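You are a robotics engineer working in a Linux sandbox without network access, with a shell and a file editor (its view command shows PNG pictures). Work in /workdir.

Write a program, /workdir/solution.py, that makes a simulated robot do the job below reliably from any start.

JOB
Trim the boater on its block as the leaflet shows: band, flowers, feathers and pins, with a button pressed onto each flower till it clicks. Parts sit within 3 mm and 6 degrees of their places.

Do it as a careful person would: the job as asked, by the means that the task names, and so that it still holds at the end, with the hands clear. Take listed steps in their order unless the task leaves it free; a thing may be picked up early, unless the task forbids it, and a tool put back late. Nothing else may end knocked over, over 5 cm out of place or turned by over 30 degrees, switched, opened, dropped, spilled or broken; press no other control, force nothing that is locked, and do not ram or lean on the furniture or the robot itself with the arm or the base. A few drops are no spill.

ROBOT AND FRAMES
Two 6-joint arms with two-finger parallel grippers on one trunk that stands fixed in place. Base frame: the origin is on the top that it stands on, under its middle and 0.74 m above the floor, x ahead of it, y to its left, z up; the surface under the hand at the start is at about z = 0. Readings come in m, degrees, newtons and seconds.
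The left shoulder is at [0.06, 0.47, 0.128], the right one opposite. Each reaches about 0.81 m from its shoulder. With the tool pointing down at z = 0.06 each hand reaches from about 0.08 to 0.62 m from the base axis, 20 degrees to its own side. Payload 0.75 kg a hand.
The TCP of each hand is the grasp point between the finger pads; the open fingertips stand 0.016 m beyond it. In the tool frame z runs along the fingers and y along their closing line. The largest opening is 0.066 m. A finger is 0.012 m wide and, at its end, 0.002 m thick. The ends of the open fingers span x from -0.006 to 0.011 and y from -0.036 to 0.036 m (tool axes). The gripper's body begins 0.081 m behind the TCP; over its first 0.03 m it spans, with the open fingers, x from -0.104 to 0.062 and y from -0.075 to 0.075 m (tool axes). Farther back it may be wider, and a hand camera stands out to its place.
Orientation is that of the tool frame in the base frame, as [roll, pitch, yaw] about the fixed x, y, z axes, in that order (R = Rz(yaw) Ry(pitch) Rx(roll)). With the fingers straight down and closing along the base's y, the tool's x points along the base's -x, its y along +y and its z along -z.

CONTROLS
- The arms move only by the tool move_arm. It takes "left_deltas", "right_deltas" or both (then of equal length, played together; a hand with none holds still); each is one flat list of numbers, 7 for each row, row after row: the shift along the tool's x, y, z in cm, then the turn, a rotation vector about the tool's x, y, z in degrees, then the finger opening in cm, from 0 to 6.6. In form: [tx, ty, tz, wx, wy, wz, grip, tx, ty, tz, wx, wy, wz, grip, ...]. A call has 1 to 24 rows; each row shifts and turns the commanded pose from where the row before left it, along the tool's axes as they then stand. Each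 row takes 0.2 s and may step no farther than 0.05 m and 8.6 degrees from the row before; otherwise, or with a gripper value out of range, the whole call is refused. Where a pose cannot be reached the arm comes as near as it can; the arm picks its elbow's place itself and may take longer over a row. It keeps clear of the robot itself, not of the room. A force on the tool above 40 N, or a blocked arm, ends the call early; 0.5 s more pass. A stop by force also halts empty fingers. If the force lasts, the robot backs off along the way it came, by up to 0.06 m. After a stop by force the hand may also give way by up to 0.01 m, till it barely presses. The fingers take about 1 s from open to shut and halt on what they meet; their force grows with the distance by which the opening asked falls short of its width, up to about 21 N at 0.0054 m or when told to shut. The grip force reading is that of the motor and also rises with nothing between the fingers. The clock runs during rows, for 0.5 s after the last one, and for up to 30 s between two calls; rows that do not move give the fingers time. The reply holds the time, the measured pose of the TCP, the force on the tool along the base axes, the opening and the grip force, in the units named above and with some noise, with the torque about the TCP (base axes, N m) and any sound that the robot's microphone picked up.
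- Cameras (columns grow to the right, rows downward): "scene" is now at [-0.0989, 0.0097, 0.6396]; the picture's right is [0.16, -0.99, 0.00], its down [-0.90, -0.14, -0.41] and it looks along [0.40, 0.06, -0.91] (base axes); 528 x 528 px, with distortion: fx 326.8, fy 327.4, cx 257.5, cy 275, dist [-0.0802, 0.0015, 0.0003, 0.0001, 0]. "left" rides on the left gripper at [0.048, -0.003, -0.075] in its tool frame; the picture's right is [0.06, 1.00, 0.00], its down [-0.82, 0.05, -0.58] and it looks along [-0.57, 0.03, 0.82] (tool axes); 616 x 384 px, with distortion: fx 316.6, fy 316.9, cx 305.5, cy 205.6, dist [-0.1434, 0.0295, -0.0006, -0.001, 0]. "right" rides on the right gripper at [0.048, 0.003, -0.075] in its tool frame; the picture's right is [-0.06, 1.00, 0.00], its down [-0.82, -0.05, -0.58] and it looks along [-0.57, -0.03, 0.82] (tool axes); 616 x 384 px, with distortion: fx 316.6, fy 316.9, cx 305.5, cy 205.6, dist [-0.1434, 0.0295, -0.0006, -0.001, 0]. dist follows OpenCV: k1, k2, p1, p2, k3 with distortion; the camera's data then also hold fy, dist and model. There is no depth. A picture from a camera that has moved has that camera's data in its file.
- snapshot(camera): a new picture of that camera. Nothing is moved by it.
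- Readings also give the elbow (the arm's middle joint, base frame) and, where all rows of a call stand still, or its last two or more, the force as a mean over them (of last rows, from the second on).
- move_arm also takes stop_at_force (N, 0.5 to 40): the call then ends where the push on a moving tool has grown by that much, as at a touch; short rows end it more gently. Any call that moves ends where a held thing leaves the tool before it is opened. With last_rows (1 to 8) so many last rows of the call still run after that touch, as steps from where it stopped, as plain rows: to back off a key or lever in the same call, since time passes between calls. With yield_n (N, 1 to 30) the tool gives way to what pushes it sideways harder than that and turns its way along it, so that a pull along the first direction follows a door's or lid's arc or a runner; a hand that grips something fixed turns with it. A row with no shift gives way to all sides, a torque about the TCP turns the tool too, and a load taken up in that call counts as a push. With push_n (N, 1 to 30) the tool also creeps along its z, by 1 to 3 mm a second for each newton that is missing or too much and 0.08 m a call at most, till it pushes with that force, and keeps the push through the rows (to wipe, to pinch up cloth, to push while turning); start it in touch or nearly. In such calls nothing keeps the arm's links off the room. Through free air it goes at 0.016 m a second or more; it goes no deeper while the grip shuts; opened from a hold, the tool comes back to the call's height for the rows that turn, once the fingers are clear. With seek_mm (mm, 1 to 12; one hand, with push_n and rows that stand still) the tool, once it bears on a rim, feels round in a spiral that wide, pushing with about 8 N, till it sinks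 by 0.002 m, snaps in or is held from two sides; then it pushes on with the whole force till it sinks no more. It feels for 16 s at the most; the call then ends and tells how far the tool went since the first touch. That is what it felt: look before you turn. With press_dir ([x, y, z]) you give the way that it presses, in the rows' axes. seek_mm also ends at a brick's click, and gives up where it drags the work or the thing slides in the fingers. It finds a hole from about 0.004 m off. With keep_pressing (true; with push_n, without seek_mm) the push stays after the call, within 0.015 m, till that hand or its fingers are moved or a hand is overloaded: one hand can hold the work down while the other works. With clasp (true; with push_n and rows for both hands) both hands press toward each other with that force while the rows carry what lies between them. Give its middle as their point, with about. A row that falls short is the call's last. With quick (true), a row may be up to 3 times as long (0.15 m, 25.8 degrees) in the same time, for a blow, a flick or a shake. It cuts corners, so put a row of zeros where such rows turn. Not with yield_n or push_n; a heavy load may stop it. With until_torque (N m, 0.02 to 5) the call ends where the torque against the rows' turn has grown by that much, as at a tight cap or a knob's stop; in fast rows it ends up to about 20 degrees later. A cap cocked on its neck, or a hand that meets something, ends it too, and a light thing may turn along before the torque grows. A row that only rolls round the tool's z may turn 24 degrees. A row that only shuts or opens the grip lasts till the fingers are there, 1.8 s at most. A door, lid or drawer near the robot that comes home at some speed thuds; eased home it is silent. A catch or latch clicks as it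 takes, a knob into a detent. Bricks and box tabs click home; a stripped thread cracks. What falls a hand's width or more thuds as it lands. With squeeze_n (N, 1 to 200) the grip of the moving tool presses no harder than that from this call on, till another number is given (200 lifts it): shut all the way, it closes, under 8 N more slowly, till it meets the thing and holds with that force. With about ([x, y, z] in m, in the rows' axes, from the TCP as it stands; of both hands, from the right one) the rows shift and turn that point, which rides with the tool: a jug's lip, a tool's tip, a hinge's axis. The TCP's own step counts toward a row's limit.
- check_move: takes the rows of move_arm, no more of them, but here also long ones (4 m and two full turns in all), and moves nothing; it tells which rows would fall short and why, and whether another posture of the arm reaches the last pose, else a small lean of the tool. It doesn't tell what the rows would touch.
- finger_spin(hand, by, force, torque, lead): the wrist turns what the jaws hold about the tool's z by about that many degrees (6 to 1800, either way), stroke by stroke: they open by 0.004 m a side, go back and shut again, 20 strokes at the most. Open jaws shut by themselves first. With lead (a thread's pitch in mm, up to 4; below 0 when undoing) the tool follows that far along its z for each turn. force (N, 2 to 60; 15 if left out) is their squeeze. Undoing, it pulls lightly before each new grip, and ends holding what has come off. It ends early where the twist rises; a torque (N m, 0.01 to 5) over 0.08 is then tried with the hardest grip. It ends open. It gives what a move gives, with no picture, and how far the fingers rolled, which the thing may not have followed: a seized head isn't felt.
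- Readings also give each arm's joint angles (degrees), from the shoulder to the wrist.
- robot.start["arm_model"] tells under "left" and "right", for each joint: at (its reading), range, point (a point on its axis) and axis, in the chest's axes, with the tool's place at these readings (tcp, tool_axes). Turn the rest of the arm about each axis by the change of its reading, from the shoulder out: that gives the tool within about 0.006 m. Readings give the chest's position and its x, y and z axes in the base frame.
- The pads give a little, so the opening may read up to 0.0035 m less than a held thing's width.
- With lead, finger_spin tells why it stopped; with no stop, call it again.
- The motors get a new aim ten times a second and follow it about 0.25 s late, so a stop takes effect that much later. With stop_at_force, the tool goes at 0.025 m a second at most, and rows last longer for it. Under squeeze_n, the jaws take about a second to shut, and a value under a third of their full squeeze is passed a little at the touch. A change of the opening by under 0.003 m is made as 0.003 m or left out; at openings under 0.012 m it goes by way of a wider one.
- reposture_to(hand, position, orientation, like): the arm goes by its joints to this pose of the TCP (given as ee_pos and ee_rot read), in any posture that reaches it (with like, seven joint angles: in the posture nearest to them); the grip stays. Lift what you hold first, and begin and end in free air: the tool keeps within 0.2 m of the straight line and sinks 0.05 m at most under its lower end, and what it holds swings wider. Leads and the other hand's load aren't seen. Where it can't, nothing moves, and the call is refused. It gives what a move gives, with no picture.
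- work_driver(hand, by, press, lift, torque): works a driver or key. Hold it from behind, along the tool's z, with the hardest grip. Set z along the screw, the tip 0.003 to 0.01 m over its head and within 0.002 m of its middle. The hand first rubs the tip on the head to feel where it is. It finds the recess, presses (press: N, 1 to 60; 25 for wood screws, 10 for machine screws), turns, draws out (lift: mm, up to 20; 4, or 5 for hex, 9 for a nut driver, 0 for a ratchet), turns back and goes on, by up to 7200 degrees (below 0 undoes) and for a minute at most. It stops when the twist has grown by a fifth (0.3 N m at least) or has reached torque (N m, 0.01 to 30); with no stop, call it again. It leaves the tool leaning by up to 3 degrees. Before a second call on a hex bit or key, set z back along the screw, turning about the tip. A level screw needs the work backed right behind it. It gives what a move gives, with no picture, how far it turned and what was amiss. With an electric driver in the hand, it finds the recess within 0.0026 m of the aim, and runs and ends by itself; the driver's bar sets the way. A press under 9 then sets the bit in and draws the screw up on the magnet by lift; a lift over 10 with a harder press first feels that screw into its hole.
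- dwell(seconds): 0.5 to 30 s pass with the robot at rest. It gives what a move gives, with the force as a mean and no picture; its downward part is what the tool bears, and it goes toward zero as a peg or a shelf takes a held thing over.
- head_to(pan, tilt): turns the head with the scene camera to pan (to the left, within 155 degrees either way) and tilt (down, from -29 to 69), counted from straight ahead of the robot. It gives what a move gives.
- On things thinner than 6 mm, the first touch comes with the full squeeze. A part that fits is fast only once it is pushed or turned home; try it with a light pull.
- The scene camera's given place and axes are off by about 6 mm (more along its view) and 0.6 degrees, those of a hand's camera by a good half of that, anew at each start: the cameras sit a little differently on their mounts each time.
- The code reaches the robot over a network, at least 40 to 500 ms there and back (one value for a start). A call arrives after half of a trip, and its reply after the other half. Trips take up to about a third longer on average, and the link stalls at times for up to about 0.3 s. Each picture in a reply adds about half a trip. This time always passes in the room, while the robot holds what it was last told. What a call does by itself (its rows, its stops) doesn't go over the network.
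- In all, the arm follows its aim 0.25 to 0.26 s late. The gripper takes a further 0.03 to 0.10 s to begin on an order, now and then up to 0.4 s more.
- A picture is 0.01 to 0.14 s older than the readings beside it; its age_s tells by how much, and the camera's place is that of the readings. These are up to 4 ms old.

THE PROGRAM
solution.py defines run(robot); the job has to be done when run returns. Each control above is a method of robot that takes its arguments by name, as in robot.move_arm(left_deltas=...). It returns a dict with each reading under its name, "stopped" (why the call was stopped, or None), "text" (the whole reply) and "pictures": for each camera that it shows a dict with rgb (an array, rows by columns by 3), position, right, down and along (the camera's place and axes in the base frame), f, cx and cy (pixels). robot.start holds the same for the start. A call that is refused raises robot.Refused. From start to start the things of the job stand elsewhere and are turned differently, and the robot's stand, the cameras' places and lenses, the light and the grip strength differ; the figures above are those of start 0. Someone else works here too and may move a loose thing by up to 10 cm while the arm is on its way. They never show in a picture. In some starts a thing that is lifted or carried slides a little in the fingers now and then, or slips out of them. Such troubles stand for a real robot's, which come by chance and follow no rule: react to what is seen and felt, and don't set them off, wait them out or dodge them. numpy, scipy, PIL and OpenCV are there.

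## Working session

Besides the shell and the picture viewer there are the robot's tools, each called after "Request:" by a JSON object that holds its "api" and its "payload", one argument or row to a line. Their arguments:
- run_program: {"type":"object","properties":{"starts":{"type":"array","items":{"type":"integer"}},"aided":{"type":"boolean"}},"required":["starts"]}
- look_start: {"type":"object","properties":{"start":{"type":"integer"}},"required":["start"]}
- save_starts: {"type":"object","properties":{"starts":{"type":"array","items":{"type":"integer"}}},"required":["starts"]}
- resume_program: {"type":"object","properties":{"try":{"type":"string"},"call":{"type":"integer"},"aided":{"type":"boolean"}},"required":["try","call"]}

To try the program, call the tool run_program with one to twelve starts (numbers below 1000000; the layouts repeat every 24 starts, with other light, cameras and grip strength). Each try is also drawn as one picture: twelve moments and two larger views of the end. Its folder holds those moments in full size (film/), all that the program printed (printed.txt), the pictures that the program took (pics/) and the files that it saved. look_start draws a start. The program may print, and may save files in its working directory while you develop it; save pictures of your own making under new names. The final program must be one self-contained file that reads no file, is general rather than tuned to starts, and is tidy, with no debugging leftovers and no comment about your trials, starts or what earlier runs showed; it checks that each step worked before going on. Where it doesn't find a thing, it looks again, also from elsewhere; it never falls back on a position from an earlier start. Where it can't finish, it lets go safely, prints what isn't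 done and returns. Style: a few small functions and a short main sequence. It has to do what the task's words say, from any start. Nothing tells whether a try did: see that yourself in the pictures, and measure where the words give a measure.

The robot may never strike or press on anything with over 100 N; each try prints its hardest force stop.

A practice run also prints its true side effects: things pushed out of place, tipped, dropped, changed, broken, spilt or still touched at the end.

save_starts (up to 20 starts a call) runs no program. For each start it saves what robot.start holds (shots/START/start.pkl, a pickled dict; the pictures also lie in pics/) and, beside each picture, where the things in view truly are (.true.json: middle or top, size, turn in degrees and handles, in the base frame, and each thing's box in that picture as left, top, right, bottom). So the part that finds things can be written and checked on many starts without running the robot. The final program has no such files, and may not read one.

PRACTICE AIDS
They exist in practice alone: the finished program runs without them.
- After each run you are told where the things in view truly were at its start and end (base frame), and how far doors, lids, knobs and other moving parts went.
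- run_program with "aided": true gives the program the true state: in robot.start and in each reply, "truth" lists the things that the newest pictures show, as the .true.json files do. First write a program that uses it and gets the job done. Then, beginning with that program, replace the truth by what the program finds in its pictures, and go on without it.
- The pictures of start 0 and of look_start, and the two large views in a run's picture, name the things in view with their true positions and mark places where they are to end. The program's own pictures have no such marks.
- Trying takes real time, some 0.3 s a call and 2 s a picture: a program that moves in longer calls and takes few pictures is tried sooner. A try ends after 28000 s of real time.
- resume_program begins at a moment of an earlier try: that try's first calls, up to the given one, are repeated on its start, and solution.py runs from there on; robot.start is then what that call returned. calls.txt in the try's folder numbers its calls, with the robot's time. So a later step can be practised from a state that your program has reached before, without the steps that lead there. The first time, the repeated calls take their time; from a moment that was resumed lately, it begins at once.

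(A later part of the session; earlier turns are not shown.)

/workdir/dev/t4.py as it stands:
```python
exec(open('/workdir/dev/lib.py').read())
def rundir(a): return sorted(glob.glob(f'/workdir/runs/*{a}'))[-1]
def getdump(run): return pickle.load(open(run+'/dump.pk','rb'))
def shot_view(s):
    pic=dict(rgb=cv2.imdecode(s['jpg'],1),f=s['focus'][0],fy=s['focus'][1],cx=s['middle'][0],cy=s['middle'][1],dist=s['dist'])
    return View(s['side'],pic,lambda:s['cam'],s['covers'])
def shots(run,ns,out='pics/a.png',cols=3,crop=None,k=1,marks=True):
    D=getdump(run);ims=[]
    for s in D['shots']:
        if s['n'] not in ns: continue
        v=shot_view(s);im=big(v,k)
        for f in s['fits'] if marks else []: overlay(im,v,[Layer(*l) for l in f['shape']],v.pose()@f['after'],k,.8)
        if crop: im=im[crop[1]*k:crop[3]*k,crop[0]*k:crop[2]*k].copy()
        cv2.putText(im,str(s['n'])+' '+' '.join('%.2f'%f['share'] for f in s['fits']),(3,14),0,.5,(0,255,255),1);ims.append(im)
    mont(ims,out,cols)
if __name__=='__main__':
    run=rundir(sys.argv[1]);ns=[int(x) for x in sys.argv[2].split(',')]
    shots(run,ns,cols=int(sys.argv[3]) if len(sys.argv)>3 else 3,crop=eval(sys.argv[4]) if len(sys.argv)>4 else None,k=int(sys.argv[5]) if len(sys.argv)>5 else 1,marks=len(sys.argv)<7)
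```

```bash
cd /workdir && cat src/f_parts.py src/g_plan.py
```

```text
# ---------------------------------------------------------------- parts and how to hold them

# A grip is the tool's pose in the part's frame, where the part is `width` thick. Only a grip that
# `sets` is sure enough for putting the part in its place.
Grip = namedtuple('Grip', 'tool cost opening width squeeze sets', defaults=[200, True])
# A part looks the same after each `period` of yaw (0 if it is round). Its `tip` meets its place when
# it is still `entry` above it. It is let go `drop` above it, as a part that is pressed on its seat
# jolts the hat, and may end `leeway` degrees off. `search` finds it on the table, and a pinch with
# one of `rights` lines it up in its place.
Kind = namedtuple('Kind', 'shape solids grips period tip entry drop leeway search rights', defaults=[None, ()])


def pinch(point, yaw, tilt=0, roll=0):
    return hand_pose(point, yaw, tilt, roll) @ inv(PADS)


def low_pinches(steepest, *jaws):
    """Grips on a flat thing, with the fingertips just off the ground. Those that lean most reach
    under the brim, but their camera sees too little of where the thing is to set it."""
    leans = (0, 0, 0), (15, 0, 0), (30, 0, 0), (42, 0, 0), (42, 0, 3), (15, 180, 0), (30, 180, 0)
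    return [Grip(pinch((-short, 0, 1.5 + 7.8 * np.cos(np.radians(tilt - 40))), 0, tilt, roll),
                 (tilt / 30) ** 2 + roll / 180 + short / 2, *jaws, sets=roll or tilt <= steepest)
            for tilt, roll, short in leans]


def wall_pinches(angle):
    """Grips on the band's wall, at that angle from its bow."""
    x, y = np.cos(np.radians(angle)), np.sin(np.radians(angle))
    normal = np.degrees(np.arctan2(y / 72.8, x / 83))
    return [Grip(pinch((83 * x, 72.8 * y, 14), normal + way), 2, 26, 3, sets=False) for way in (90, -90)]


TUBE_GRIPS = [Grip(pinch((-95, 0, 14), 0, tilt, roll), abs(tilt) / 12 + roll / 90, 64, 48, sets=not roll)
              for tilt in (-15, 0, 15, 30) for roll in (0, 180)]
WALL_GRIPS = [grip for angle in (50, 90, 130, 230, 270, 310) for grip in wall_pinches(angle)]
PEARL_GRIPS = [Grip(pinch((0, 0, 33), 0, tilt), tilt / 30, 28, 14.5) for tilt in (0, 12, 25)]
VANE_GRIPS = [Grip(shift(0, 2.7, 68) @ turn('x', -4) @ pinch((0, 0, 0), yaw, tilt), 0, 24, 6.3, 10, False)
              for yaw in (0, 180) for tilt in (15, 30, 45, 55)]
FERRULE_GRIPS = [Grip(pinch((0, 0, 12), yaw, tilt), 0, 22, 10, 4)
                 for yaw in (-120, -90, -60, 45, 90, 105, 120) for tilt in (50, 60)]
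KINDS = {
    'band': Kind(BAND, solids(drum(85, 75, 0, BAND_TOP), BOW, LUGS), TUBE_GRIPS + WALL_GRIPS, period=360, tip=0,
                 entry=CROWN_TOP - BRIM_TOP, drop=2.5, leeway=0.8, search=Survey.band, rights=TUBE_GRIPS[::2]),
    'flower': Kind(FLOWER, solids(lathe((23, 0), (23, 5), (15, FLOWER_TOP))), low_pinches(30, 54, 44.7, 3), period=60,
                   tip=0, entry=PEG_TOP - BRIM_TOP, drop=9, leeway=4, search=Survey.flower),
    'button': Kind(BUTTON, solids(*BUTTON[0].pieces), low_pinches(15, 28, 18), period=0, tip=0,
                   entry=PEG_TOP - BRIM_TOP - FLOWER_TOP, drop=2, leeway=20, search=Survey.button),
    'pin': Kind(PIN, solids(PEARL, lathe((4, 0), (3, 28)), SHAFT), PEARL_GRIPS, period=0, tip=-SHAFT_LENGTH,
                entry=SHAFT_LENGTH, drop=8, leeway=6),
    'feather': Kind(None, solids(FERRULE, np.vstack(VANE), SHAFT), VANE_GRIPS + FERRULE_GRIPS, period=360,
                    tip=-SHAFT_LENGTH, entry=SHAFT_LENGTH, drop=8, leeway=3.5, rights=VANE_GRIPS)}


class Part(Thing):
    """A thing that belongs at the pose `spot` on its `seat`."""

    def __init__(self, cell, name, seat, spot):
        self.kind = KINDS[name.split()[-1]]
        super().__init__(cell, name, self.kind.shape or PLUMES[name.split()[0]], self.kind.solids)
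        self.seat, self.spot, self.grip, self.seen, self.troubles, self.settings = seat, spot, None, True, 0, 0
        self.known, self.fumbled, self.slim = False, False, self.kind.tip != 0 or self.kind.period == 0
        self.turns = turn('z', np.arange(0, 360, self.kind.period or 30))

    def goal(self):
        return self.seat.pose() @ self.spot

    def holder(self):
        return self.carrier if isinstance(self.carrier, Arm) else None

    def look(self):
        """Felt and feathers are squashed by the fingers."""
        if self.holder() and self.grip.squeeze < 200:
            return squashed(self.shape, self.local()[1, :3], np.clip(self.carrier.width / self.grip.width, 0.6, 1))
        return self.shape

    def spread(self, sigma):
        """A picture tells nothing of how a button is turned."""
        return sigma * np.where(np.arange(6) < 3, 1, 0.05 if self.kind is KINDS['button'] else 1)

    def rest(self, T, seat):
        """Believe it let go at T on a seat, or on the table. A peg leaves a flower little play."""
        play = 0.4 if seat and self.kind is KINDS['flower'] else 1
        self.put(T, self.spread(np.array([play, play, 1, 2.5, 2.5, 3])), seat)

    def sits(self, way=2.8, angle=None):
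        """Whether it is in its place, with a margin for what the cameras cannot tell."""
        if self.carrier is not self.seat:
            return False
        off = inv(self.goal()) @ self.pose()
        yaw = wrap(heading(off), self.kind.period) if self.kind.period else 0
        turned = np.hypot(yaw, np.degrees(np.arccos(min(off[2, 2], 1))))
        return norm(place(off)) < way and turned < (angle or self.kind.leeway + 0.4 * (self.settings - 1))


def leaflet(cell):
    """The things of the job, and its parts in the order of the leaflet's steps. Those that later
    steps may disturb come up a second time, to be checked."""
    hat = Thing(cell, 'hat', hat_shape(PEGS.values()), HAT_SOLIDS)
    holder = Thing(cell, 'holder', HOLDER, solids(HOLDER_BLOCK))
    for number in range(3):
        Thing(cell, f'easel {number}', EASEL, EASEL_SOLIDS)
    band = Part(cell, 'band', hat, shift(0, 0, BRIM_TOP) @ turn('z', -90))
    flowers = [Part(cell, f'{colour} flower', hat, shift(*peg, BRIM_TOP) @ turn('z', 30)) for colour, peg in PEGS.items()]
    buttons = [Part(cell, f'{colour} flower\'s button', hat, shift(*peg, BRIM_TOP + FLOWER_TOP + 1))
               for colour, peg in PEGS.items()]
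    pins = [Part(cell, name, band, shift(*tube)) for name, tube in zip(('first pin', 'second pin'), PLAIN_TUBES)]
    feathers = [Part(cell, name, band, shift(*tube) @ turn('z', 90))
                for name, tube in zip(('green feather', 'purple feather'), BOW_TUBES[::-1])]
    for part in pins + feathers:
        part.put(shift(HOLES[part.name], 0, HOLDER_TOP), (1, 1, 0.3, 2, 2, 2), holder)
    return [band, *flowers, *(part for pair in zip(flowers, buttons) for part in pair), band, *(pins + feathers) * 2]
# ---------------------------------------------------------------- choosing poses

STANDOFF, DETOUR, HOPELESS = 70, 5, 60
Choice = namedtuple('Choice', 'cost arm grip tool')


def strain(arm, poses, width, bodies):
    """What each of these tool poses costs an arm, for lack of reach or of room."""
    q = arm.aim(poses.reshape(-1, 4, 4))
    margin = joint_margin(q)
    cost, able = np.full(len(q), np.inf), margin > 2
    if able.any():
        hand, forearm = arm.points(q[able], width)
        scale = 1 + np.maximum(-hand_points(width)[:, 2], 0) / 50
        hand_gaps, arm_gaps = np.minimum(gaps_to(bodies, hand), hand[..., 2] + 8), gaps_to(bodies, forearm) - 35
        gaps, blocked = np.hstack([hand_gaps / scale, arm_gaps / 4]), np.hstack([hand_gaps, arm_gaps]).min(1) < -3
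        clutter = (clutter_gaps(arm.cell, hand) / scale).min(1)
        cost[able] = (np.maximum(25 - margin[able], 0) / 10) ** 2 + (np.maximum(5 - gaps.min(1), 0) / 1.8) ** 2
        cost[able] += np.maximum(6 - clutter, 0) + norm(q[able] - arm.q, axis=1) / 200 + HOPELESS * blocked
    return cost.reshape(poses.shape[:-2])


def access(arm, part, grip, tools, rise, *skip):
    """What it costs to hold a part at each of these tool poses, to come there and to leave. A part
    comes out of a seat by a `rise`, and off the table along the fingers."""
    bodies = arm.cell.bodies(*arm.cell.arms, part, *skip)
    back = [tools @ shift(0, 0, -way) for way in (0, 12, 30, STANDOFF)]
    up = [shift(0, 0, way) @ tools for way in (rise / 2, rise + 30) if rise]
    cost = strain(arm, np.array(back + up), grip.opening, bodies).max(0) + grip.cost
    if not rise:
        cloud = apply(np.array(back[1:3]) @ inv(grip.tool), part.cloud)
        cost += 2 * np.maximum(1 - gaps_to(bodies, cloud).min((0, 2)), 0)
    return cost


def ways_to_hold(part, T, rise, arms, grips, jitter=0):
    """For each arm and grip, the best way to hold a part that has the pose T."""
    choices = []
    for arm in arms:
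        for grip in grips:
            tools = part.turns @ grip.tool
            costs = access(arm, part, grip, T @ tools, rise) + jitter * np.random.rand(len(tools))
            choices.append(Choice(costs.min(), arm, grip, tools[costs.argmin()]))
    return choices


def cheapest(choices, what):
    best = min(choices, key=lambda choice: choice.cost, default=None)
    if best is None or best.cost > HOPELESS:
        raise Trouble(f'there is no way to {what}')
    return best


def ways_to_set(part):
    choices = ways_to_hold(part, part.goal(), part.kind.entry, part.cell.arms, part.kind.grips)
    return [choice if choice.grip.sets else choice._replace(cost=np.inf) for choice in choices]


def crowding(one, other):
    """What it costs to have both hands on a part, with these grips."""
    tools = np.array([other.tool @ shift(0, 0, -way) for way in (0, STANDOFF / 2, STANDOFF)])
    gap = gaps_to(hand_bodies(one.tool, one.opening), apply(tools, hand_points(other.opening))).min()
    return (max(25 - gap, 0) / 4) ** 2


def onward(part, settings):
    """For each arm and grip, the cost of getting the part to its place from there: at once, or
    after it was taken anew. A part that can stand is set down for that, the others are handed over."""
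    def anew(way, other):
        if part.kind.tip:
            return crowding(way.grip, other.grip) if other.arm is not way.arm else np.inf
        return 0

    able = [other for other in settings if other.cost < HOPELESS]
    return [min([way.cost] + [DETOUR + other.cost + anew(way, other) for other in able]) for way in settings]


def choose_grip(part, rest):
    rise = part.kind.entry if part.carrier else 0
    choices = ways_to_hold(part, part.pose(), rise, part.cell.arms, part.kind.grips, 2 * part.troubles)
    return cheapest([c._replace(cost=c.cost + more) for c, more in zip(choices, rest)], f'take the {part.name}')


def choose_relay(arm, part):
    """A free place on the table where this arm can leave a part for a better grip."""
    cell, yaws = part.cell, turn('z', np.arange(0, part.kind.period or 1, 60))
    points = block((70, 400), (-210, 360), (-part.kind.tip,) * 2, 30)
    spots = np.array([shift(*point) @ yaw for point in points for yaw in yaws])
    cloud = apply(spots, part.cloud)
    room = np.minimum(gaps_to(cell.bodies(*cell.arms, part), cloud), clutter_gaps(cell, cloud)).min(1)
    costs = norm(place(spots) - (130, 0, 0), axis=1) / 50 + (np.maximum(35 - room, 0) / 8) ** 2
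    best, choices = min(ways_to_set(part), key=lambda way: way.cost), []
    for k in np.argsort(costs)[:18]:
        leave, take = (ways_to_hold(part, spots[k], 0, [a], [g])[0] for a, g in ((arm, part.grip), best[1:3]))
        choices.append(leave._replace(cost=costs[k] + leave.cost + min(take.cost, HOPELESS / 2),
                                      tool=spots[k] @ leave.tool))
    return cheapest(choices, f'set the {part.name} down').tool @ inv(part.grip.tool)


def choose_meeting(giver, part):
    """Where to hold out a part, and the other hand's grip on it."""
    taker, bodies, choices = giver.other(), part.cell.bodies(*part.cell.arms, part), []
    places = np.array([shift(x, y, z) @ turn('z', yaw) for x in (150, 200, 250) for y in (-60, 0, 60)
                       for z in (130, 170) for yaw in range(0, 360, 15)])
    held = inv(part.local())
    giving = strain(giver, np.array([places @ held @ shift(0, 0, -way) for way in (0, STANDOFF)]), 24, bodies).max(0)
    for way in ways_to_set(part):
        if way.arm is taker and way.cost < HOPELESS:
            tools = np.array([way.grip.tool @ shift(0, 0, -back) for back in (0, STANDOFF)])
            costs = giving + strain(taker, places @ tools[:, None], way.grip.opening, bodies).max(0)
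            cost = costs.min() + way.cost + crowding(part.grip, way.grip)
            choices.append(Choice(cost, taker, way.grip, places[costs.argmin()]))
    return cheapest(choices, f'hand the {part.name} over')


def vantages(point, distance, yaws, tilts):
    """Tool poses whose camera sees a point past the fingertips."""
    ahead = np.array([48, 0, -75]) + distance * np.array([-0.34, 0, 0.94])
    return np.array([hand_pose(point, yaw, tilt) @ shift(*-ahead) for yaw in yaws for tilt in tilts])


def view_from(arms, point, distance, yaw=None, tilt=15):
    """Take a picture of a point with a hand camera, about from that side and with that lean."""
    cell, choices = arms[0].cell, []
    yaws, tilts = np.arange(-180, 180, 20), np.arange(0, 46, 15)
    poses = vantages(point, distance, yaws, tilts)
    wish = (abs(wrap(yaws - (yaws if yaw is None else yaw)))[:, None] / 20 + abs(tilts - tilt) / 15).ravel()
    for arm in arms:
        bodies = cell.bodies(*cell.arms)
        costs = wish + 5 * strain(arm, shift(0, 0, -20) @ poses, 66, bodies)
        choices.append(Choice(costs.min(), arm, None, poses[costs.argmin()]))
    _, arm, _, T = cheapest(choices, 'look there')
    arm.other().park()
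    arm.opening = 66
    arm.travel(T, 30)
    return arm.snapshot()
```

```bash
cd /workdir && cat src/h_work.py
```

```text
# ---------------------------------------------------------------- looking

IN_HAND = np.array([1.5, 0.5, 1.5, 2, 4, 2])      # spread of a part's pose about the pads
SLIDE = np.array([5, 0.5, 5, 2, 10, 2])           # what it may slide on the way
NUDGE = (0.7, 0.7, 0.1, 0.1, 0.1, 1)              # what a touch may move the hat and its band
SIGHT = PADS @ turn('y', -28)                     # its z is the camera's line of sight to the pads
ILLUSION = np.array([0, 0, 12, 5, 5, 0])          # what that camera may mistake about a slim part


def survey(cell, view):
    """Search a view for whatever is not located. The head's view renews what lies on the table."""
    search, hat, holder = Survey(cell, view), cell['hat'], cell['holder']
    loose = [t for t in cell.things.values() if isinstance(t, Part) and t.kind.search and not t.carrier]
    if view.camera is None:
        for thing in [part for part in loose if not part.known] + [holder]:
            thing.forget()
        if not hat.located() or cell.see(view, hat) < 0.5:
            hat.forget()
    for thing, find in ((hat, search.hat), (holder, search.holder)):
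        if not thing.located():
            find(thing)
    if hat.located():
        for easel in [t for t in cell.things.values() if t.shape is EASEL and cell.room is None]:
            search.easel(easel)
        for part in loose:
            if not part.located():
                part.kind.search(search, part)
        if view.camera is None:
            cell.room = search.room()


def all_views(cell):
    """Views of the table: from the head, then from the hands, round the hat and farther out."""
    for pan in (0, 35, -35, 0):
        yield cell.snapshot(pan)
    for radius, tilt in ((130, 30), (280, 0)) if cell['hat'].located() else ():
        for angle in (180, 240, 290, 340, 120, 70, 20):
            point = place(cell['hat'].pose() @ turn('z', angle) @ shift(radius))
            try:
                yield view_from(cell.arms, point, 260, angle + 180, tilt)
            except Trouble:
                continue


def find(thing):
    for view in all_views(thing.cell):
        survey(thing.cell, view)
        if thing.located():
            thing.seen = True
            return
    raise Trouble(f'the {thing.name} is not to be seen')


def calibrate(arm):
    """Learn an arm's errors from its camera's views of its own fingertips and of the hat."""
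    cell, hat, side = arm.cell, arm.cell['hat'], SIDE[arm.side]
    for yaw, tilt, distance in ((-50, 15, 300), (10, 10, 270), (-100, 30, 250)):
        view = view_from([arm], place(hat.pose()) + (0, 0, 35), distance, yaw * side, tilt)
        covers, view.covers = view.covers, []
        fit(cell.belief, view, finger_shape(arm.width), arm.pose, 0.6)
        view.covers = covers
        cell.see(view, hat, 0.6)


def see_hat(view, part):
    """Find the hat by its brim and bare pegs, then by the other parts on it, the plainest first."""
    cell, hat = part.cell, part.cell['hat']
    hat.shape = hat_shape(peg for colour, peg in PEGS.items() if cell[f'{colour} flower'].carrier is not hat)
    marks = [t for t in cell.things.values() if t.carrier is hat and t is not part and t.kind.period]
    marks.sort(key=lambda t: (t is cell['band'], norm(view.project([place(t.pose())]) - view.size * (0.5, 0.3))))
    return max(cell.see(view, thing, 0.55) for thing in [hat] + marks)


def take_bearings(arm, part):
    """A picture, in which the hat and the other parts on it are found; say how well they showed."""
    view = arm.snapshot()
    return view, see_hat(view, part)


def glance(arm, part, least=0.45):
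    """Refine the belief with a picture of a part; say if it showed."""
    return arm.cell.see(take_bearings(arm, part)[0], part, least) >= least


def check_hold(arm, part):
    """See how a part sits in the fingers, as it may have slid; say if the hat showed too."""
    if not holds(arm, part.grip):
        raise Trouble(f'the {part.name} has slipped')
    if part.kind.tip and not part.grip.sets:
        return False
    belief, (view, bearings) = part.belief, take_bearings(arm, part)
    view.pose = lambda: arm.pose() @ SIGHT @ from_step(belief['illusion']) @ inv(SIGHT) @ arm.mount()

    def refit(sigma, keep, least):
        belief.fade('illusion', ILLUSION * part.slim)
        before = belief.mean.copy(), belief.cov.copy()
        belief.fade(part.name, part.spread(sigma), keep)
        share = arm.cell.see(view, part, least)
        if share < least:
            belief.mean, belief.cov = before
        return share

    share = refit(IN_HAND, 0.7, 0.7)
    clearly = max(0.6, share + 0.15)
    if share < 0.7 and not (part.grip.sets and refit(SLIDE, 0, clearly) >= clearly):
        refit(IN_HAND, 0.7, 0.45)
    return bearings > 0.4


def check_colour(view, flower):
    """Sunlight bleaches the pale flowers, so from the head one may have been taken for another."""
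    search, top = Survey(flower.cell, view), apply(flower.pose(), block((-14, 14), (-14, 14), (8, 8), 3))
    shares = {flower.cell[f'{colour} flower']: search.share(search.like(colour), top) for colour in PEGS}
    other = max(shares, key=shares.get)
    if shares[other] > shares[flower] + 0.3 and not other.carrier:
        other.put(flower.pose(), standing(3, 3))
        other.known = True
        raise Gone(flower)


def first_look(arm, part):
    """Make sure of a part, and of what stands close by it, before reaching for it."""
    cell, view = arm.cell, arm.snapshot()
    see_hat(view, part)
    if part.carrier is cell['holder']:
        cell.see(view, part.carrier, 0.55)
    if part.carrier:
        share = cell.see(view, part)
    else:
        yaws = {360: (-12, -6, 0, 6, 12), 60: (0, 20, 40), 0: (0,)}[part.kind.period]
        share = cell.match(view, part, part.pose() @ turn('z', yaws), standing(5, 20 / len(yaws)))
    if share < 0.5:
        raise Gone(part)
    if part.kind is KINDS['flower'] and not part.carrier:
        check_colour(view, part)
    for other in cell.things.values():
        if isinstance(other, Part) and other is not part and other.located() and not other.carrier:
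            if norm(place(other.pose() - part.pose())) < 90:
                cell.see(view, other, 0.6)


def at_rest(view, part, least):
    """Find a part near where it was let go; say if it showed. A feather may lean to its curved side,
    and a flower may have spun."""
    T, seat, shares = part.spot if part.carrier is part.seat else part.local(), part.carrier, []
    guesses = (T @ turn('x', (0, -4.3)) if part.kind is KINDS['feather'] else
               T @ turn('z', range(0, 60, 12)) if part.kind is KINDS['flower'] else [T])
    for guess in guesses:
        part.rest(guess, seat)
        shares.append(part.cell.see(view, part, 2))
    part.rest(guesses[np.argmax(shares)], seat)
    return part.cell.see(view, part, least) >= least


def inspect(part):
    """Have a close look at a part that was last seen near its place, from one side after another."""
    cell = part.cell
    inward = np.degrees(np.arctan2(*place(cell['hat'].pose() - part.pose())[1::-1]))
    yaw, distance = (-40, 270) if part is cell['band'] else (inward / 4, 190)
    nudged(cell)
    for aside in (0, 50, -50):
        view = view_from(cell.arms, place(part.pose()), distance, yaw + aside, 30)
        see_hat(view, part)
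        part.seen = at_rest(view, part, 0.6)
        if part.seen:
            return
    raise Gone(part)


class Gone(Trouble):
    """A part is not where it was believed to be."""

    def __init__(self, part):
        super().__init__(f'the {part.name} is not where it was')
        part.cell.doubts.append(place(part.pose()))
        (part.carrier if part.carrier is part.cell['holder'] else part).forget()


# ---------------------------------------------------------------- handling

def holds(arm, grip):
    return 0.45 * grip.width < arm.width + 1 < grip.width + 5


def back_off(arm, way=STANDOFF):
    arm.line(arm.pose() @ shift(0, 0, -10), 4, rest=0, push=0)
    arm.line(arm.pose() @ shift(0, 0, 10 - way), 15)


def close_on(arm, part, grip, tool, pose=None):
    """From the standoff, bring the fingers round a part, or round another pose of it, and shut them."""
    def target(back=0):
        return (pose or part.pose)() @ tool @ shift(0, 0, -back)

    arm.line(target(24), 12)
    if not glance(arm, part, 0.35) and not pose:
        back_off(arm)
        raise Gone(part)
    there = arm.descend(target(), within=0.8, along=target()[:3, 2]) < 4
    if there:
        arm.grip(0, squeeze_n=grip.squeeze)
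    if not (there and holds(arm, grip)):
        arm.grip(grip.opening)
        back_off(arm)
        raise Trouble(f'the fingers missed the {part.name}')
    held = inv(arm.pose()) @ target() @ inv(grip.tool)
    held[1, 3] -= (held @ grip.tool @ PADS)[1, 3]
    part.grip, part.fumbled = grip, False
    part.put(held, part.spread(IN_HAND), arm, PADS)


def pick(part):
    rest, seen = onward(part, ways_to_set(part)), None
    for _ in range(3):
        _, arm, grip, tool = choose_grip(part, rest)
        standoff = part.pose() @ tool @ shift(0, 0, -STANDOFF)
        if arm is seen and norm(to_step(inv(arm.pose()) @ standoff)) < 25:
            break
        arm.other().park()
        arm.opening = grip.opening
        arm.travel(standoff)
        first_look(arm, part)
        seen = arm
    arm.opening, seated = grip.opening, part.carrier
    close_on(arm, part, grip, tool)
    if seated:
        arm.line(shift(0, 0, part.kind.entry + 5) @ arm.pose(), 4, push=0)
        arm.line(shift(0, 0, 30) @ arm.pose())
    else:
        back_off(arm)
    check_hold(arm, part)


def lower(arm, part, goal, entry, drop):
    """Bring a held part to `drop` above goal(); it slips into something for the last `entry` millimetres.
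    A shaft that lands on the rim is tried nearer and farther, which is what the camera judges worst."""
    def tool(height, farther=0):
        T = shift(0, 0, height) @ goal() @ inv(part.local())
        sight = (T @ SIGHT)[:2, 2]
        return shift(*farther * sight / norm(sight)) @ T

    def reach(height, within, stride=6):
        tip = apply(part.local(), [(0, 0, part.kind.tip)])[0]
        arrived = arm.descend(tool(height, farther), tip, within, 2 if height > drop else 1.2, stride) < 4
        if height < entry:
            nudged(part.cell)
        look(height)
        return arrived

    def look(height):
        if not check_hold(arm, part) and height > entry > 0:
            find(part.cell['hat'])
            raise Trouble('the hat was not where it was believed')

    arm.other().park()
    arm.travel(tool(entry + 35))
    nudged(part.cell)
    look(entry + 35)
    stages = [height for height in (22, 8) if drop + 3 < height < entry - 10] + [drop]
    for farther in (0, 0, 2.2, -2.2) if part.kind.tip else (0, 0):
        reach(entry + 11, 2, 12)
        if reach(entry + 4, 0.5) and all(reach(height, 1.2) for height in stages):
            off = place(part.pose() - goal())
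            if off[2] < drop + 3.5 and (norm(off[:2]) < 2.5 or part.kind.tip):
                return
        arm.line(shift(0, 0, max(tool(entry + 18)[2, 3] - arm.pose()[2, 3], 5)) @ arm.pose(), 4, push=0)
        check_hold(arm, part)
    part.fumbled = not part.kind.tip
    raise Trouble(f'the {part.name} does not go home')


def nudged(cell):
    for name in ('hat', 'band'):
        cell.belief.loosen(name, NUDGE)


def let_go(arm, part, T, seat):
    """Ease the fingers off a part that should now come to the pose T on its seat, and check it."""
    if part.grip.squeeze > 4:
        arm.grip(0, squeeze_n=2)
    arm.grip(min(part.grip.opening, arm.width + 12))
    part.rest(T, seat)
    part.settings, part.seen = part.settings + (seat is part.seat), False
    nudged(part.cell)
    back_off(arm, 60)
    part.seen = at_rest(take_bearings(arm, part)[0], part, 0.5)


def straighten(part):
    """Line up a part that is twisted or leans in its place, by a pinch where it should be."""
    _, arm, grip, tool = cheapest(ways_to_hold(part, part.goal(), 1, part.cell.arms, part.kind.rights),
                                  f'straighten the {part.name}')
    arm.other().park()
    arm.opening = grip.opening
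    arm.travel(part.goal() @ tool @ shift(0, 0, -STANDOFF))
    glance(arm, part)
    close_on(arm, part, grip, tool, part.goal)
    if grip.sets:
        arm.line(shift(0, 0, 2) @ arm.pose(), 2, push=0)
        check_hold(arm, part)
        arm.descend(part.goal() @ inv(part.local()), place(part.local()), 0.5, 1.5)
    let_go(arm, part, part.spot, part.seat)


def hand_over(giver, part):
    giver.other().park()
    _, taker, grip, meeting = choose_meeting(giver, part)
    giver.travel(meeting @ inv(part.local()))
    check_hold(giver, part)
    taker.opening = grip.opening
    taker.travel(part.pose() @ grip.tool @ shift(0, 0, -STANDOFF))
    if not glance(taker, part):
        part.belief.loosen(part.name, SLIDE)
        if not glance(taker, part):
            raise Trouble(f'the {taker.side} hand does not see the {part.name}')
    close_on(taker, part, grip, grip.tool)
    giver.grip(giver.width + 20)
    back_off(giver)


def set_down(arm, part):
    spot = choose_relay(arm, part)
    lower(arm, part, lambda: spot, 0, 1.5)
    let_go(arm, part, spot, None)


def deliver(part):
    """Put a held part in its place, or pass it on toward a better grip."""
    arm, settings = part.holder(), ways_to_set(part)
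    way, least = next((way, least) for way, least in zip(settings, onward(part, settings))
                      if way.arm is arm and way.grip is part.grip)
    if way.cost <= min(least + 2, HOPELESS) and not part.fumbled:
        spot = part.spot @ way.tool @ inv(part.grip.tool)
        lower(arm, part, lambda: part.seat.pose() @ spot, part.kind.entry, part.kind.drop)
        let_go(arm, part, spot, part.seat)
    elif part.kind.tip:
        hand_over(arm, part)
    else:
        set_down(arm, part)


def press(button):
    """Bear down on a button with the shut fingertips, harder and harder, till it clicks."""
    cell, choices = button.cell, []
    tips = shift(3, 0, 16)
    tilts = np.repeat((0, 12, 24), 12)
    tools = np.array([hand_pose((0, 0, BUTTON_TOP), 30 * k, tilt) @ inv(tips) for k, tilt in enumerate(tilts)])
    for arm in cell.arms:
        poses = np.array([shift(0, 0, height) @ button.goal() @ tools for height in (0, 40)])
        costs = strain(arm, poses, 0, cell.bodies(*cell.arms, button)).max(0) + tilts / 8
        choices.append(Choice(costs.min(), arm, None, tools[costs.argmin()]))
    _, arm, _, tool = cheapest(choices, f'press the {button.name}')
    arm.other().park()
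    arm.opening = 0
    arm.travel(shift(0, 0, 30) @ button.goal() @ tool)
    arm.grip(0, squeeze_n=200)
    glance(arm, button)
    arm.descend(shift(0, 0, 3) @ button.goal() @ tool, place(tips))
    start, clicks = arm.aim(button.goal() @ tool), cell.clicks
    for force in range(5, 46, 5):
        arm.follow([start], push=force)
        if cell.clicks > clicks:
            break
    arm.line(shift(0, 0, 40) @ arm.pose(), 5, push=0)
    nudged(cell)
    if cell.clicks == clicks:
        raise Trouble(f'the {button.name} did not click')


# ---------------------------------------------------------------- the job

def recover(part):
    """After a trouble: note if a part was lost, trust it no more unseen, and get the hands clear."""
    arm = part.holder()
    if arm:
        arm.grip(0, squeeze_n=part.grip.squeeze)
    if arm and not holds(arm, part.grip):
        if norm(place(part.pose() - part.goal())) < 70:
            part.rest(part.spot, part.seat)
        else:
            part.forget()
    elif part.located() and not part.carrier:
        part.cell.doubts += [place(part.pose())] * (part.troubles > 1)
        part.forget()
    part.seen = part.carrier is part.cell['holder']
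    for arm in part.cell.arms:
        if arm.pose()[2, 3] < 130:
            arm.line(shift(0, 0, 40) @ arm.pose(), 5, push=0)


def next_step(part, clicked):
    """What brings a part nearer to being attached, or None if it is."""
    if not part.cell['hat'].located():
        return lambda part: find(part.cell['hat'])
    if part.holder():
        return deliver
    if clicked:
        return None
    if not part.located():
        return find
    if not part.seen:
        return inspect
    if not part.sits():
        return straighten if part.kind.rights and part.sits(10, 45) else pick
    return press if part.kind is KINDS['button'] else None


def attach(part):
    """Bring a part to its place from wherever it is; say whether that worked."""
    clicks, failed = part.cell.clicks, False
    part.seen &= not part.settings
    for _ in range(40):
        try:
            if failed:
                recover(part)
            step, failed = next_step(part, part.kind is KINDS['button'] and part.cell.clicks > clicks), False
            if step is None:
                return True
            step(part)
        except (Trouble, part.cell.robot.Refused) as trouble:
            print(f'{trouble}; trying again')
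            part.troubles, failed = part.troubles + 1, True
            if part.troubles > 7:
                break
    return False


def withdraw(arm):
    """Leave what a hand still holds on the table, and get the hand clear."""
    with suppress(Trouble, arm.cell.robot.Refused):
        if arm.load():
            set_down(arm, arm.load())
    with suppress(Trouble, arm.cell.robot.Refused):
        arm.opening = arm.opening if arm.load() else 66
        arm.park()


def run(robot):
    cell = Cell(robot)
    parts = leaflet(cell)
    try:
        find(cell['hat'])
        for arm in cell.arms[::-1]:
            calibrate(arm)
        survey(cell, cell.snapshot())
        while parts and attach(parts[0]):
            parts.pop(0)
    except (Trouble, robot.Refused) as trouble:
        print(trouble)
    for arm in cell.arms:
        withdraw(arm)
    print('Not done: ' + ', '.join(dict.fromkeys(part.name for part in parts)) if parts else 'The boater is trimmed.')
```

```bash
cd /workdir && cat dev/hook.py dev/mk.sh dev/sub.py dev/t19.py dev/lg.sh; ls; ls dev; ls runs 2>/dev/null | tail -30
```

```text
# ======== development hooks
import pickle, os, sys, time as _time, traceback
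np.set_printoptions(precision=1, suppress=True, linewidth=200)
LOG=[];SHOTS=[];SPY=None;CELL=None
def say(*a): LOG.append('[%d] '%SPY.n+' '.join(str(x) for x in a))
_print=print
def print(*a): say('PRINT',*a);_print('[%d]'%SPY.n,*a)
class Spy:
    def __init__(s, robot): s.r=robot; s.start=robot.start; s.Refused=robot.Refused; s.log=[]; s.n=0; s.hat=None; s.truth=robot.start.get('truth'); s.last=robot.start
    def __getattr__(s, name):
        f=getattr(s.r,name)
        def call(**kw):
            out=f(**kw); s.n+=1
            if out.get('truth'):
                s.truth=out['truth'];s.hat=([t for t in s.truth if 'boater' in t['name']] or [s.hat])[0]
                if s.hat and s.hat not in s.truth: s.truth=s.truth+[s.hat]
            if 'time' in out: s.last=out
            s.log.append((s.n,name,kw,{k:v for k,v in out.items() if k not in ('pictures','text')}))
            extra=[l for l in out['text'].split('\n') if not l.startswith(('time','left','right','chest','head','taken','truth','stops so far'))]+[k+': '+str(v) for k,v in out.items() if 'out of reach' in k]
            if out.get('stopped') or (extra and name!='check_move' and name!='snapshot'): say('  !!',name,(out.get('stopped') or '')[:90] or ' | '.join(extra)[:200])
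            return out
        return call
def true(t):
    key={'hat':'boater'}.get(t.name,t.name.replace(' flower',' felt') if t.name.endswith('flower') else t.name if 'feather' in t.name else t.name.split()[-1])
    c=[x for x in SPY.truth or [] if (key in x['name'] if key!='pin' else 'hat pin' in x['name'])]
    if t.located(): c.sort(key=lambda x:norm(np.array(x['centre'])*1e3-place(t.pose())))
    return (np.array(c[0]['centre'])*1e3,c[0]['yaw'],c[0]['tilt']) if c else ()
def where(t):
    if not t.located(): return t.name+' ?'
    T=t.pose();return '%s %s yaw %.1f tilt %.1f'%(t.name,place(T),heading(T),np.degrees(np.arccos(min(T[2,2],1))))+(' TRUE %s %s %s'%true(t) if true(t) else '')
def shot(v):
    SHOTS.append(dict(n=SPY.n,side=v.camera.side if v.camera else 'scene',fits=[],cam=v.pose(),covers=v.covers,focus=v.focus,middle=v.middle,dist=v.dist,jpg=cv2.imencode('.jpg',v.rgb.astype(np.uint8),[1,97,cv2.IMWRITE_JPEG_SAMPLING_FACTOR,cv2.IMWRITE_JPEG_SAMPLING_FACTOR_444])[1]));v.shot=SHOTS[-1];return v
def wrap_(owner,name,after):
    f=getattr(owner,name) if owner else globals().get(name)
    if f is None: return
    def g(*a,**k):
        out=f(*a,**k);after(out,*a,**k);return out
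    setattr(owner,name,g) if owner else globals().__setitem__(name,g)
wrap_(Arm,'snapshot',lambda v,*a:shot(v));wrap_(Cell,'head_view',lambda v,*a:shot(v))
def _cell(out,c,r):
    global CELL;CELL=c
wrap_(Cell,'__init__',_cell)
_fit=fit
def fit(belief,view,shape,pose,least=0.5,hidden=None):
    T0=inv(view.pose())@pose(); s=_fit(belief,view,shape,pose,least,hidden)
    if hasattr(view,'shot') and least<2:
        view.shot['fits'].append(dict(shape=[tuple(l) for l in shape],before=T0,after=inv(view.pose())@pose(),share=s,least=least,world=pose())); view.shot['cam']=view.pose()
    return s
def fits():
    return ' '.join('%.2f(%.1f)'%(f['share'],norm(place(f['after']-f['before']))) for f in SHOTS[-1]['fits'])
gi=lambda p,g:[k for k,x in enumerate(p.kind.grips) if x is g][0]
wrap_(None,'survey',lambda o,c,v:say('survey',*[t.name.split()[0][:3]+t.name.split()[-1][0]+('(%d,%d)'%tuple(t.pose()[:2,3]) if t.located() else '?') for t in c.things.values() if not t.carrier]))
wrap_(None,'calibrate',lambda o,a:say('calibrated',a.side,[' '.join('%.2f'%f['share'] for f in s['fits']) for s in SHOTS[-3:]],a.belief[a.side]))
wrap_(None,'glance',lambda o,a,p,*r:say('   glance',a.side[0],fits(),where(p)))
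wrap_(None,'check_hold',lambda o,a,p:say('   hold',a.side[0],fits(),where(p),'| in hand',to_step(p.grip.tool@p.local()),'w%.1f'%a.width))
wrap_(None,'at_rest',lambda o,v,p,l:say('   rest',fits(),where(p),'off',to_step(inv(p.goal())@p.pose()) if p.carrier else ''))
wrap_(None,'inspect',lambda o,p:say(' inspected',p.name,p.sits()))
wrap_(None,'straighten',lambda o,p:say(' straightened',p.name,p.sits()))
wrap_(None,'first_look',lambda o,a,p:say('   first',a.side[0],fits(),where(p)))
wrap_(None,'choose_grip',lambda o,p,r:say('GRIP',p.name,o.arm.side,gi(p,o.grip),'%.1f'%o.cost))
wrap_(None,'choose_meeting',lambda o,a,p:say(' meeting',gi(p,o.grip),'%.1f'%o.cost,place(o.tool),heading(o.tool)))
wrap_(None,'choose_relay',lambda o,a,p:say(' relay',place(o)))
wrap_(None,'close_on',lambda o,a,p,*r:say(' closed %.1f'%a.width,to_step(p.grip.tool@p.local())))
wrap_(Arm,'descend',lambda o,a,T,*r,**k:say('   descend left %.1f'%o,to_step(inv(T)@a.pose()),SPY.last[a.side+'_wrist_force']))
wrap_(None,'let_go',lambda o,a,p,*r:say(' let go','hat',*true(CELL['hat']),'band',*true(CELL['band'])))
_cc=check_colour
def check_colour(view,f):
    s=Survey(f.cell,view);top=apply(f.pose(), block((-14, 14), (-14, 14), (8, 8), 3))
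    say('   colour',f.name,*['%s %.2f'%(c,s.share(s.like(c),top)) for c in PEGS]);_cc(view,f)
wrap_(None,'press',lambda o,p:say(' pressed'))
def judge():
    hat=true(CELL['hat'])
    if not hat: return
    H=shift(*hat[0][:2])@turn('z',hat[1]+90);out=['hat yaw %d'%(hat[1]+90)]
    MID={'band':(3.5,0,13),'flower':(0,0,5.5),'button':(0,0,7),'pin':(0,0,10.3),'feather':(0,2.7,41.5)}
    for p in CELL.things.values():
        if isinstance(p,Part) and p.grip and true(p):
            G=H@(p.spot if p.seat is CELL['hat'] else CELL['band'].spot@p.spot);c,yaw,tilt=true(p)
            d=c-apply(G,[MID[p.name.split()[-1]]])[0];y=wrap(yaw-heading(G),p.kind.period) if p.kind.period else 0
            out.append('%s%s %.0f,%.0f,%.0f y%.0f t%d%s'%(p.name[0],p.name.split()[-1][:2],*d,y,tilt,' BAD' if norm(d)>3 or np.hypot(y,tilt)>6 else ''))
    print(' | '.join(out))
_run=run
def run(robot):
    global SPY;SPY=spy=Spy(robot);t0=_time.process_time()
    try:
        _run(spy)
        if spy.truth: CELL.snapshot();judge()
    except Exception: print(traceback.format_exc()[-1200:])
    print('calls',spy.n,'pictures',len(SHOTS),'time',spy.last['time'],'cpu %.0f'%(_time.process_time()-t0),'MB',__import__('resource').getrusage(0).ru_maxrss//1024)
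    pickle.dump(dict(log=spy.log,shots=SHOTS,start={k:v for k,v in robot.start.items() if k!='pictures'}),open('dump.pk','wb'));open('log.txt','w').write('\n'.join(LOG)+'\n')
#!/bin/bash
# development build; "final" leaves the hooks out
cd /workdir
python3 - "$@" <<'P'
import glob,sys
text='\n\n\n'.join(open(f).read().strip('\n') for f in sorted(glob.glob('src/[a-z]_*.py')))+'\n'
for extra in sys.argv[1:]:
    if extra!='final': text+='\n'+open(extra).read()
if 'final' not in sys.argv: text+=open('dev/hook.py').read()
open('solution.py','w').write(text)
P
def sub(f,*pairs):
    f='/workdir/'+(f if '/' in f else 'src/'+f+'.py');s=open(f).read()
    for a,b in zip(pairs[::2],pairs[1::2]):
        assert s.count(a)==1,(f,a,s.count(a));s=s.replace(a,b)
    open(f,'w').write(s)
def between(f,a,b,new):
    f='/workdir/'+(f if '/' in f else 'src/'+f+'.py');s=open(f).read();assert s.count(a)==1,a;i=s.index(a);j=s.index(b,i) if b else len(s)
    open(f,'w').write(s[:i]+new+s[j:])
# feathers and pins in hand: belief against truth (relative to the hat), in the tool's horizontal axes; in-hand offsets
exec(open('/workdir/dev/t4.py').read().split("if __name__")[0])
import re
np.set_printoptions(precision=1,suppress=True,linewidth=220)
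kind=sys.argv[2];rows=[];MID={'feather':(0,2.7,41.5),'pin':(0,0,10.3)}[kind]
for run in sorted(sum([glob.glob('/workdir/runs/'+r+'_start*') for r in sys.argv[1].split(',')],[])):
    D=getdump(run);hats={};h=None
    for n,_,_,r in D['log']:
        h=([t for t in r.get('truth') or [] if 'boater' in t['name']] or [h])[0];hats[n]=h
    S={s['n']:s for s in D['shots']};closed=None;first=True
    for l in open(run+'/log.txt'):
        l=re.sub(r'\[ +','[',l);nums=lambda s:np.array(s.split(),float)
        m=re.match(r'\[(\d+)\]\s+closed (\S+) \[(.*)\]',l)
        if m: closed=nums(m[3]);first=True
        m=re.match(r'\[(\d+)\]\s+hold .* (\S+) %s \[(.*?)\] yaw (\S+) tilt (\S+) TRUE \[(.*?)\] (\S+) (\S+) \| in hand \[(.*?)\] w(\S+)'%kind,l)
        if m and first and 72<nums(m[3])[2]<79:
            n=int(m[1]);s=S[n];H=s['fits'][0]['world'];Ht=shift(*np.array(hats[n]['centre'][:2])*1e3)@turn('z',hats[n]['yaw']+90)
            b=apply(s['fits'][-1]['world'],[MID])[0];t=nums(m[6])
            if norm(b-t)>15 or norm((b-place(H))[:2])>125: continue
            first=False
            e=H[:3,:3]@(apply(inv(H),[b])[0]-apply(inv(Ht),[t])[0]);u=s['cam'][:2,2]/norm(s['cam'][:2,2])
            rows.append((e[:2]@u,u[0]*e[1]-u[1]*e[0],e[2],float(m[4])-float(m[7]),float(m[5]),float(m[8]),*closed[:3],*nums(m[9])[:4],float(m[10])))
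            if len(sys.argv)>3: print(run[-8:],n,m[2][0],np.array(rows[-1]))
R=np.array(rows);print(len(R),'along, across, z, dyaw, tilt believed, true, closed xyz, in hand xyz rx, width\nmean',R.mean(0),'\nsd  ',R.std(0))
#!/bin/bash
# run from to [width]
awk -F'[][]' -v a=$2 -v b=$3 '$2>=a&&$2<=b' /workdir/runs/$1/log.txt | sed -E 's/ 0\.[0-4][0-9]\(0\.0\)/ ./g; s/ +/ /g; s/\[ /[/g; s/flower.s //' | cut -c1-${4:-190}
dev
pics
runs
shots
solution.py
src
start0
ba1.py
ba2.pkl
ba2.py
base0.py
c1.py
c2.py
c3.py
data.py
e1.py
e2.py
e3.py
e4.py
e5.py
edge.py
f1.py
f2.py
f3.py
f4.py
f5.py
f6.py
f7.py
fing.py
hook.py
k1.py
k2.py
k3.py
kfit.py
kfit2.py
kin.py
kq.py
lg.sh
lib.py
m1.py
m2.py
mk.sh
mont.py
p1.py
p2.py
p3.py
p4.py
plot.py
probe.pk
s1.py
s10.py
s11.py
s12.py
s13.py
s2.py
s3.py
s4.py
s5.py
s6.py
s7.py
s8.py
s9.py
src_030
sub.py
t1.py
t10.py
t11.py
t12.py
t13.py
t14.py
t15.py
t16.py
t17.py
t18.py
t19.py
t2.py
t3.py
t4.py
t5.py
t6.py
t7.py
t8.py
t9.py
v.py
x0.py
x1.py
x2.py
028_start100
028_start103
028_start105
028_start106
028_start107
028_start108
028_start59
028_start61
029_start0
029_start7
030_start100
030_start108
030_start110
030_start111
030_start112
030_start113
030_start114
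030_start115
030_start116
030_start58
031_start111
031_start113
031_start117
031_start118
031_start119
031_start120
031_start121
031_start122
031_start123
031_start58
```

```bash
cd /workdir && cat dev/t4.py dev/m1.py; du -sh . ; df -h . | tail -1
```

```text
exec(open('/workdir/dev/lib.py').read())
def rundir(a): return sorted(glob.glob(f'/workdir/runs/*{a}'))[-1]
def getdump(run): return pickle.load(open(run+'/dump.pk','rb'))
def shot_view(s):
    pic=dict(rgb=cv2.imdecode(s['jpg'],1),f=s['focus'][0],fy=s['focus'][1],cx=s['middle'][0],cy=s['middle'][1],dist=s['dist'])
    return View(s['side'],pic,lambda:s['cam'],s['covers'])
def shots(run,ns,out='pics/a.png',cols=3,crop=None,k=1,marks=True):
    D=getdump(run);ims=[]
    for s in D['shots']:
        if s['n'] not in ns: continue
        v=shot_view(s);im=big(v,k)
        for f in s['fits'] if marks else []: overlay(im,v,[Layer(*l) for l in f['shape']],v.pose()@f['after'],k,.8)
        if crop: im=im[crop[1]*k:crop[3]*k,crop[0]*k:crop[2]*k].copy()
        cv2.putText(im,str(s['n'])+' '+' '.join('%.2f'%f['share'] for f in s['fits']),(3,14),0,.5,(0,255,255),1);ims.append(im)
    mont(ims,out,cols)
if __name__=='__main__':
    run=rundir(sys.argv[1]);ns=[int(x) for x in sys.argv[2].split(',')]
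    shots(run,ns,cols=int(sys.argv[3]) if len(sys.argv)>3 else 3,crop=eval(sys.argv[4]) if len(sys.argv)>4 else None,k=int(sys.argv[5]) if len(sys.argv)>5 else 1,marks=len(sys.argv)<7)

# band, pins and feathers only, with extra views of the feathers
_leaflet=leaflet
def leaflet(cell): return [p for p in _leaflet(cell) if 'flower' not in p.name]
_attach=attach
def attach(part):
    ok=_attach(part)
    if ok and 'purple' in part.name:
        for yaw in (20,50,90,130,160):
            try:
                v=view_from(part.cell.arms,place(part.pose())+(-19,0,50),170,yaw,45)
                for n in ('hat','band','green feather','purple feather'): part.cell.see(v,part.cell[n])
                say('extra',fits(),where(part.cell['green feather']),where(part))
            except Trouble: pass
    return ok
3.4G	.
/dev/vda        252G  4.9G   77G   7% /
```

```bash
cd /workdir && sed -i 's/n=int(m\[1\]);s=S\[n\];/n=int(m[1])\n            if n not in S or not S[n]["fits"]: continue\n            s=S[n];/' dev/t19.py && python3 dev/t19.py 030 feather v; python3 dev/t19.py 031 feather v; python3 dev/t19.py 028 feather v
```

```text
start100 708 g [-0.2  3.2  0.  -2.1  1.4  2.  -0.4 -0.8  5.3 -1.  -0.7  1.5 -0.5  6.8]
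start100 761 p [ 0.5  0.7  0.2  0.9  1.1  1.  -0.  -0.7  4.3  0.1 -0.7  4.4 -0.2  8.5]
start108 566 g [ 1.8 -0.7  0.4 -1.3  0.4  1.   0.3 -0.8 -0.2  0.2 -0.8  0.3  0.2  8.4]
start108 617 p [ 1.8 -0.5  0.2 -1.7  0.6  1.   0.1  0.2  3.7  0.1  0.   3.7  0.   7.8]
start110 655 g [ 1.3 -1.2  0.1  3.8  0.9  1.   1.5 -2.4 -1.   1.8 -2.8 -1.2 -1.1  7.6]
start110 757 p [ 2.1  0.4 -0.1  0.9  2.4  2.   0.3 -0.7 -0.2  0.7 -1.1  0.4 -1.2  7.8]
start112 610 g [ 1.4 -0.6  0.4  1.2  1.   1.   0.2 -0.1  4.8 -0.  -0.9  4.7 -1.9  6.1]
start112 700 p [ 2.7 -0.4  0.6  1.   2.5  2.   0.1  0.2  1.8  0.   0.1  1.7  0.   6.5]
start114 626 g [ 2.1  0.3  0.5 -1.1  3.2  3.   0.1 -0.4  0.7  0.2 -0.2  1.1  1.7  6.1]
start114 683 p [ 1.9 -0.7  0.7 -2.9  0.8  1.  -1.3  2.2  5.3 -1.2  2.3  5.3  0.9  7.8]
start115 694 g [ 3.1 -1.7  0.6  1.6  0.4  1.   0.  -0.2  1.4  0.6 -1.   1.8 -2.2  6.3]
start115 767 p [ 3.8 -2.   0.6  1.7  1.1  0.  -0.5  0.7  3.  -0.2  0.4  3.  -0.9  6.3]
start116 589 g [ 2.5  0.4 -0.  -0.5  0.8  1.   0.2 -0.5 -1.2  0.3 -0.7 -0.6 -0.7  8.3]
start116 647 p [ 0.  -1.   0.4 -2.3  1.3  2.   1.3 -2.  -3.1  1.4 -2.4 -5.3 -2.   7.6]
14 along, across, z, dyaw, tilt believed, true, closed xyz, in hand xyz rx, width
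mean [ 1.8 -0.3  0.3 -0.1  1.3  1.4  0.1 -0.4  1.8  0.2 -0.6  1.5 -0.6  7.3] 
sd   [1.1 1.2 0.3 1.9 0.8 0.7 0.7 1.1 2.6 0.8 1.2 2.7 1.1 0.9]
start113 642 g [ 3.6  0.9 -0.5  2.   1.1  1.   0.5 -0.7  6.1  0.8 -0.9  6.  -1.3  6.2]
start113 696 p [ 2.1  1.2  0.3  1.   1.1  1.  -0.2  0.5  4.2 -0.2  0.5  4.7  0.2  6.4]
start117 567 g [ 4.4 -0.3  0.3  0.3  1.2  0.  -0.1  0.6  3.6  0.1  0.6  3.9 -0.2  6.2]
start117 619 p [ 1.5 -2.   0.6  1.9  2.6  3.   0.1  0.1  5.6  0.1  0.2  5.4  2.5  6.5]
start119 580 g [ 5.1  0.2  0.   0.5  2.1  1.  -0.3  0.5  6.1 -0.1  0.3  6.3 -0.7  8.2]
start119 630 p [ 1.2 -0.4 -0.2 -2.4  0.6  0.  -0.1 -0.3  4.   0.2 -0.3  0.8  1.   7.8]
start120 535 g [ 3.2 -1.1 -0.5  0.9  2.   2.  -0.2 -0.4 -0.1  0.3 -0.6 -0.3 -1.5  7.3]
start120 586 p [ 3.4 -1.2  0.3  1.9  0.5  1.   0.  -0.2 -0.3  0.3 -0.3 -0.1 -1.   6.7]
start121 593 g [ 2.5 -1.1  0.2 -0.3  1.7  1.  -0.1 -0.1  4.4 -0.  -0.1  4.7  1.5  6.2]
start121 647 p [ 2.4 -2.   0.2  2.4  1.   1.  -3.1  5.4  5.1 -2.9  5.3  5.   0.5  6.5]
start122 616 g [ 2.7  0.1  0.1  1.3  1.7  1.   0.5 -1.8  2.1  0.5 -2.   2.1 -0.7  6.7]
start122 691 p [ 2.8 -1.2  0.1  2.8  2.3  1.  -0.   0.2  3.3 -0.   0.   3.2 -0.3  6.7]
start123 577 g [-6.3 -1.1  0.1 -4.8  4.8  6.   0.3  0.3  4.6  0.8 -0.2  3.  -0.8  6.6]
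_start58 675 g [ 3.8 -2.7 -0.3  1.1  1.5  0.  -0.  -0.2  0.4  0.3 -0.2 -0.2 -1.5  6.6]
14 along, across, z, dyaw, tilt believed, true, closed xyz, in hand xyz rx, width
mean [ 2.3 -0.8  0.1  0.6  1.7  1.4 -0.2  0.3  3.5  0.   0.2  3.2 -0.2  6.8] 
sd   [2.6 1.1 0.3 2.  1.  1.5 0.8 1.5 2.1 0.9 1.6 2.3 1.1 0.6]
start103 667 g [ 3.  -1.3  0.   0.3  1.5  2.  -0.4  0.7  2.8  0.1 -0.4  2.8 -2.6  7. ]
start103 724 p [ 4.2 -1.1  0.3 -1.7  0.8  1.   0.  -0.1  5.   0.2 -0.3  2.5  0.1  7.9]
start105 605 g [ 2.5 -1.4 -0.4 -0.3  0.6  1.   0.   0.2 -2.9  0.2 -0.1 -2.6 -1.1  6.7]
start105 655 p [ 2.6 -0.5  0.1  0.5  0.9  1.  -0.2  0.4 -0.2  0.1 -0.  -0.5 -1.   8.1]
start107 629 g [ 2.2 -1.8 -0.4  2.5  2.   1.  -0.2  0.3  0.9  0.2 -0.5  1.1 -2.3  5.9]
start107 682 p [ 1.  -1.8  0.1  1.6  1.5  1.   0.7 -1.1 -0.3  0.6 -0.8 -0.3 -0.6  6.3]Traceback (most recent call last):
  File "/workdir/dev/t19.py", line 7, in <module>
    D=getdump(run);hats={};h=None
  File "<string>", line 3, in getdump
FileNotFoundError: [Errno 2] No such file or directory: '/workdir/runs/028_start108/dump.pk'
```

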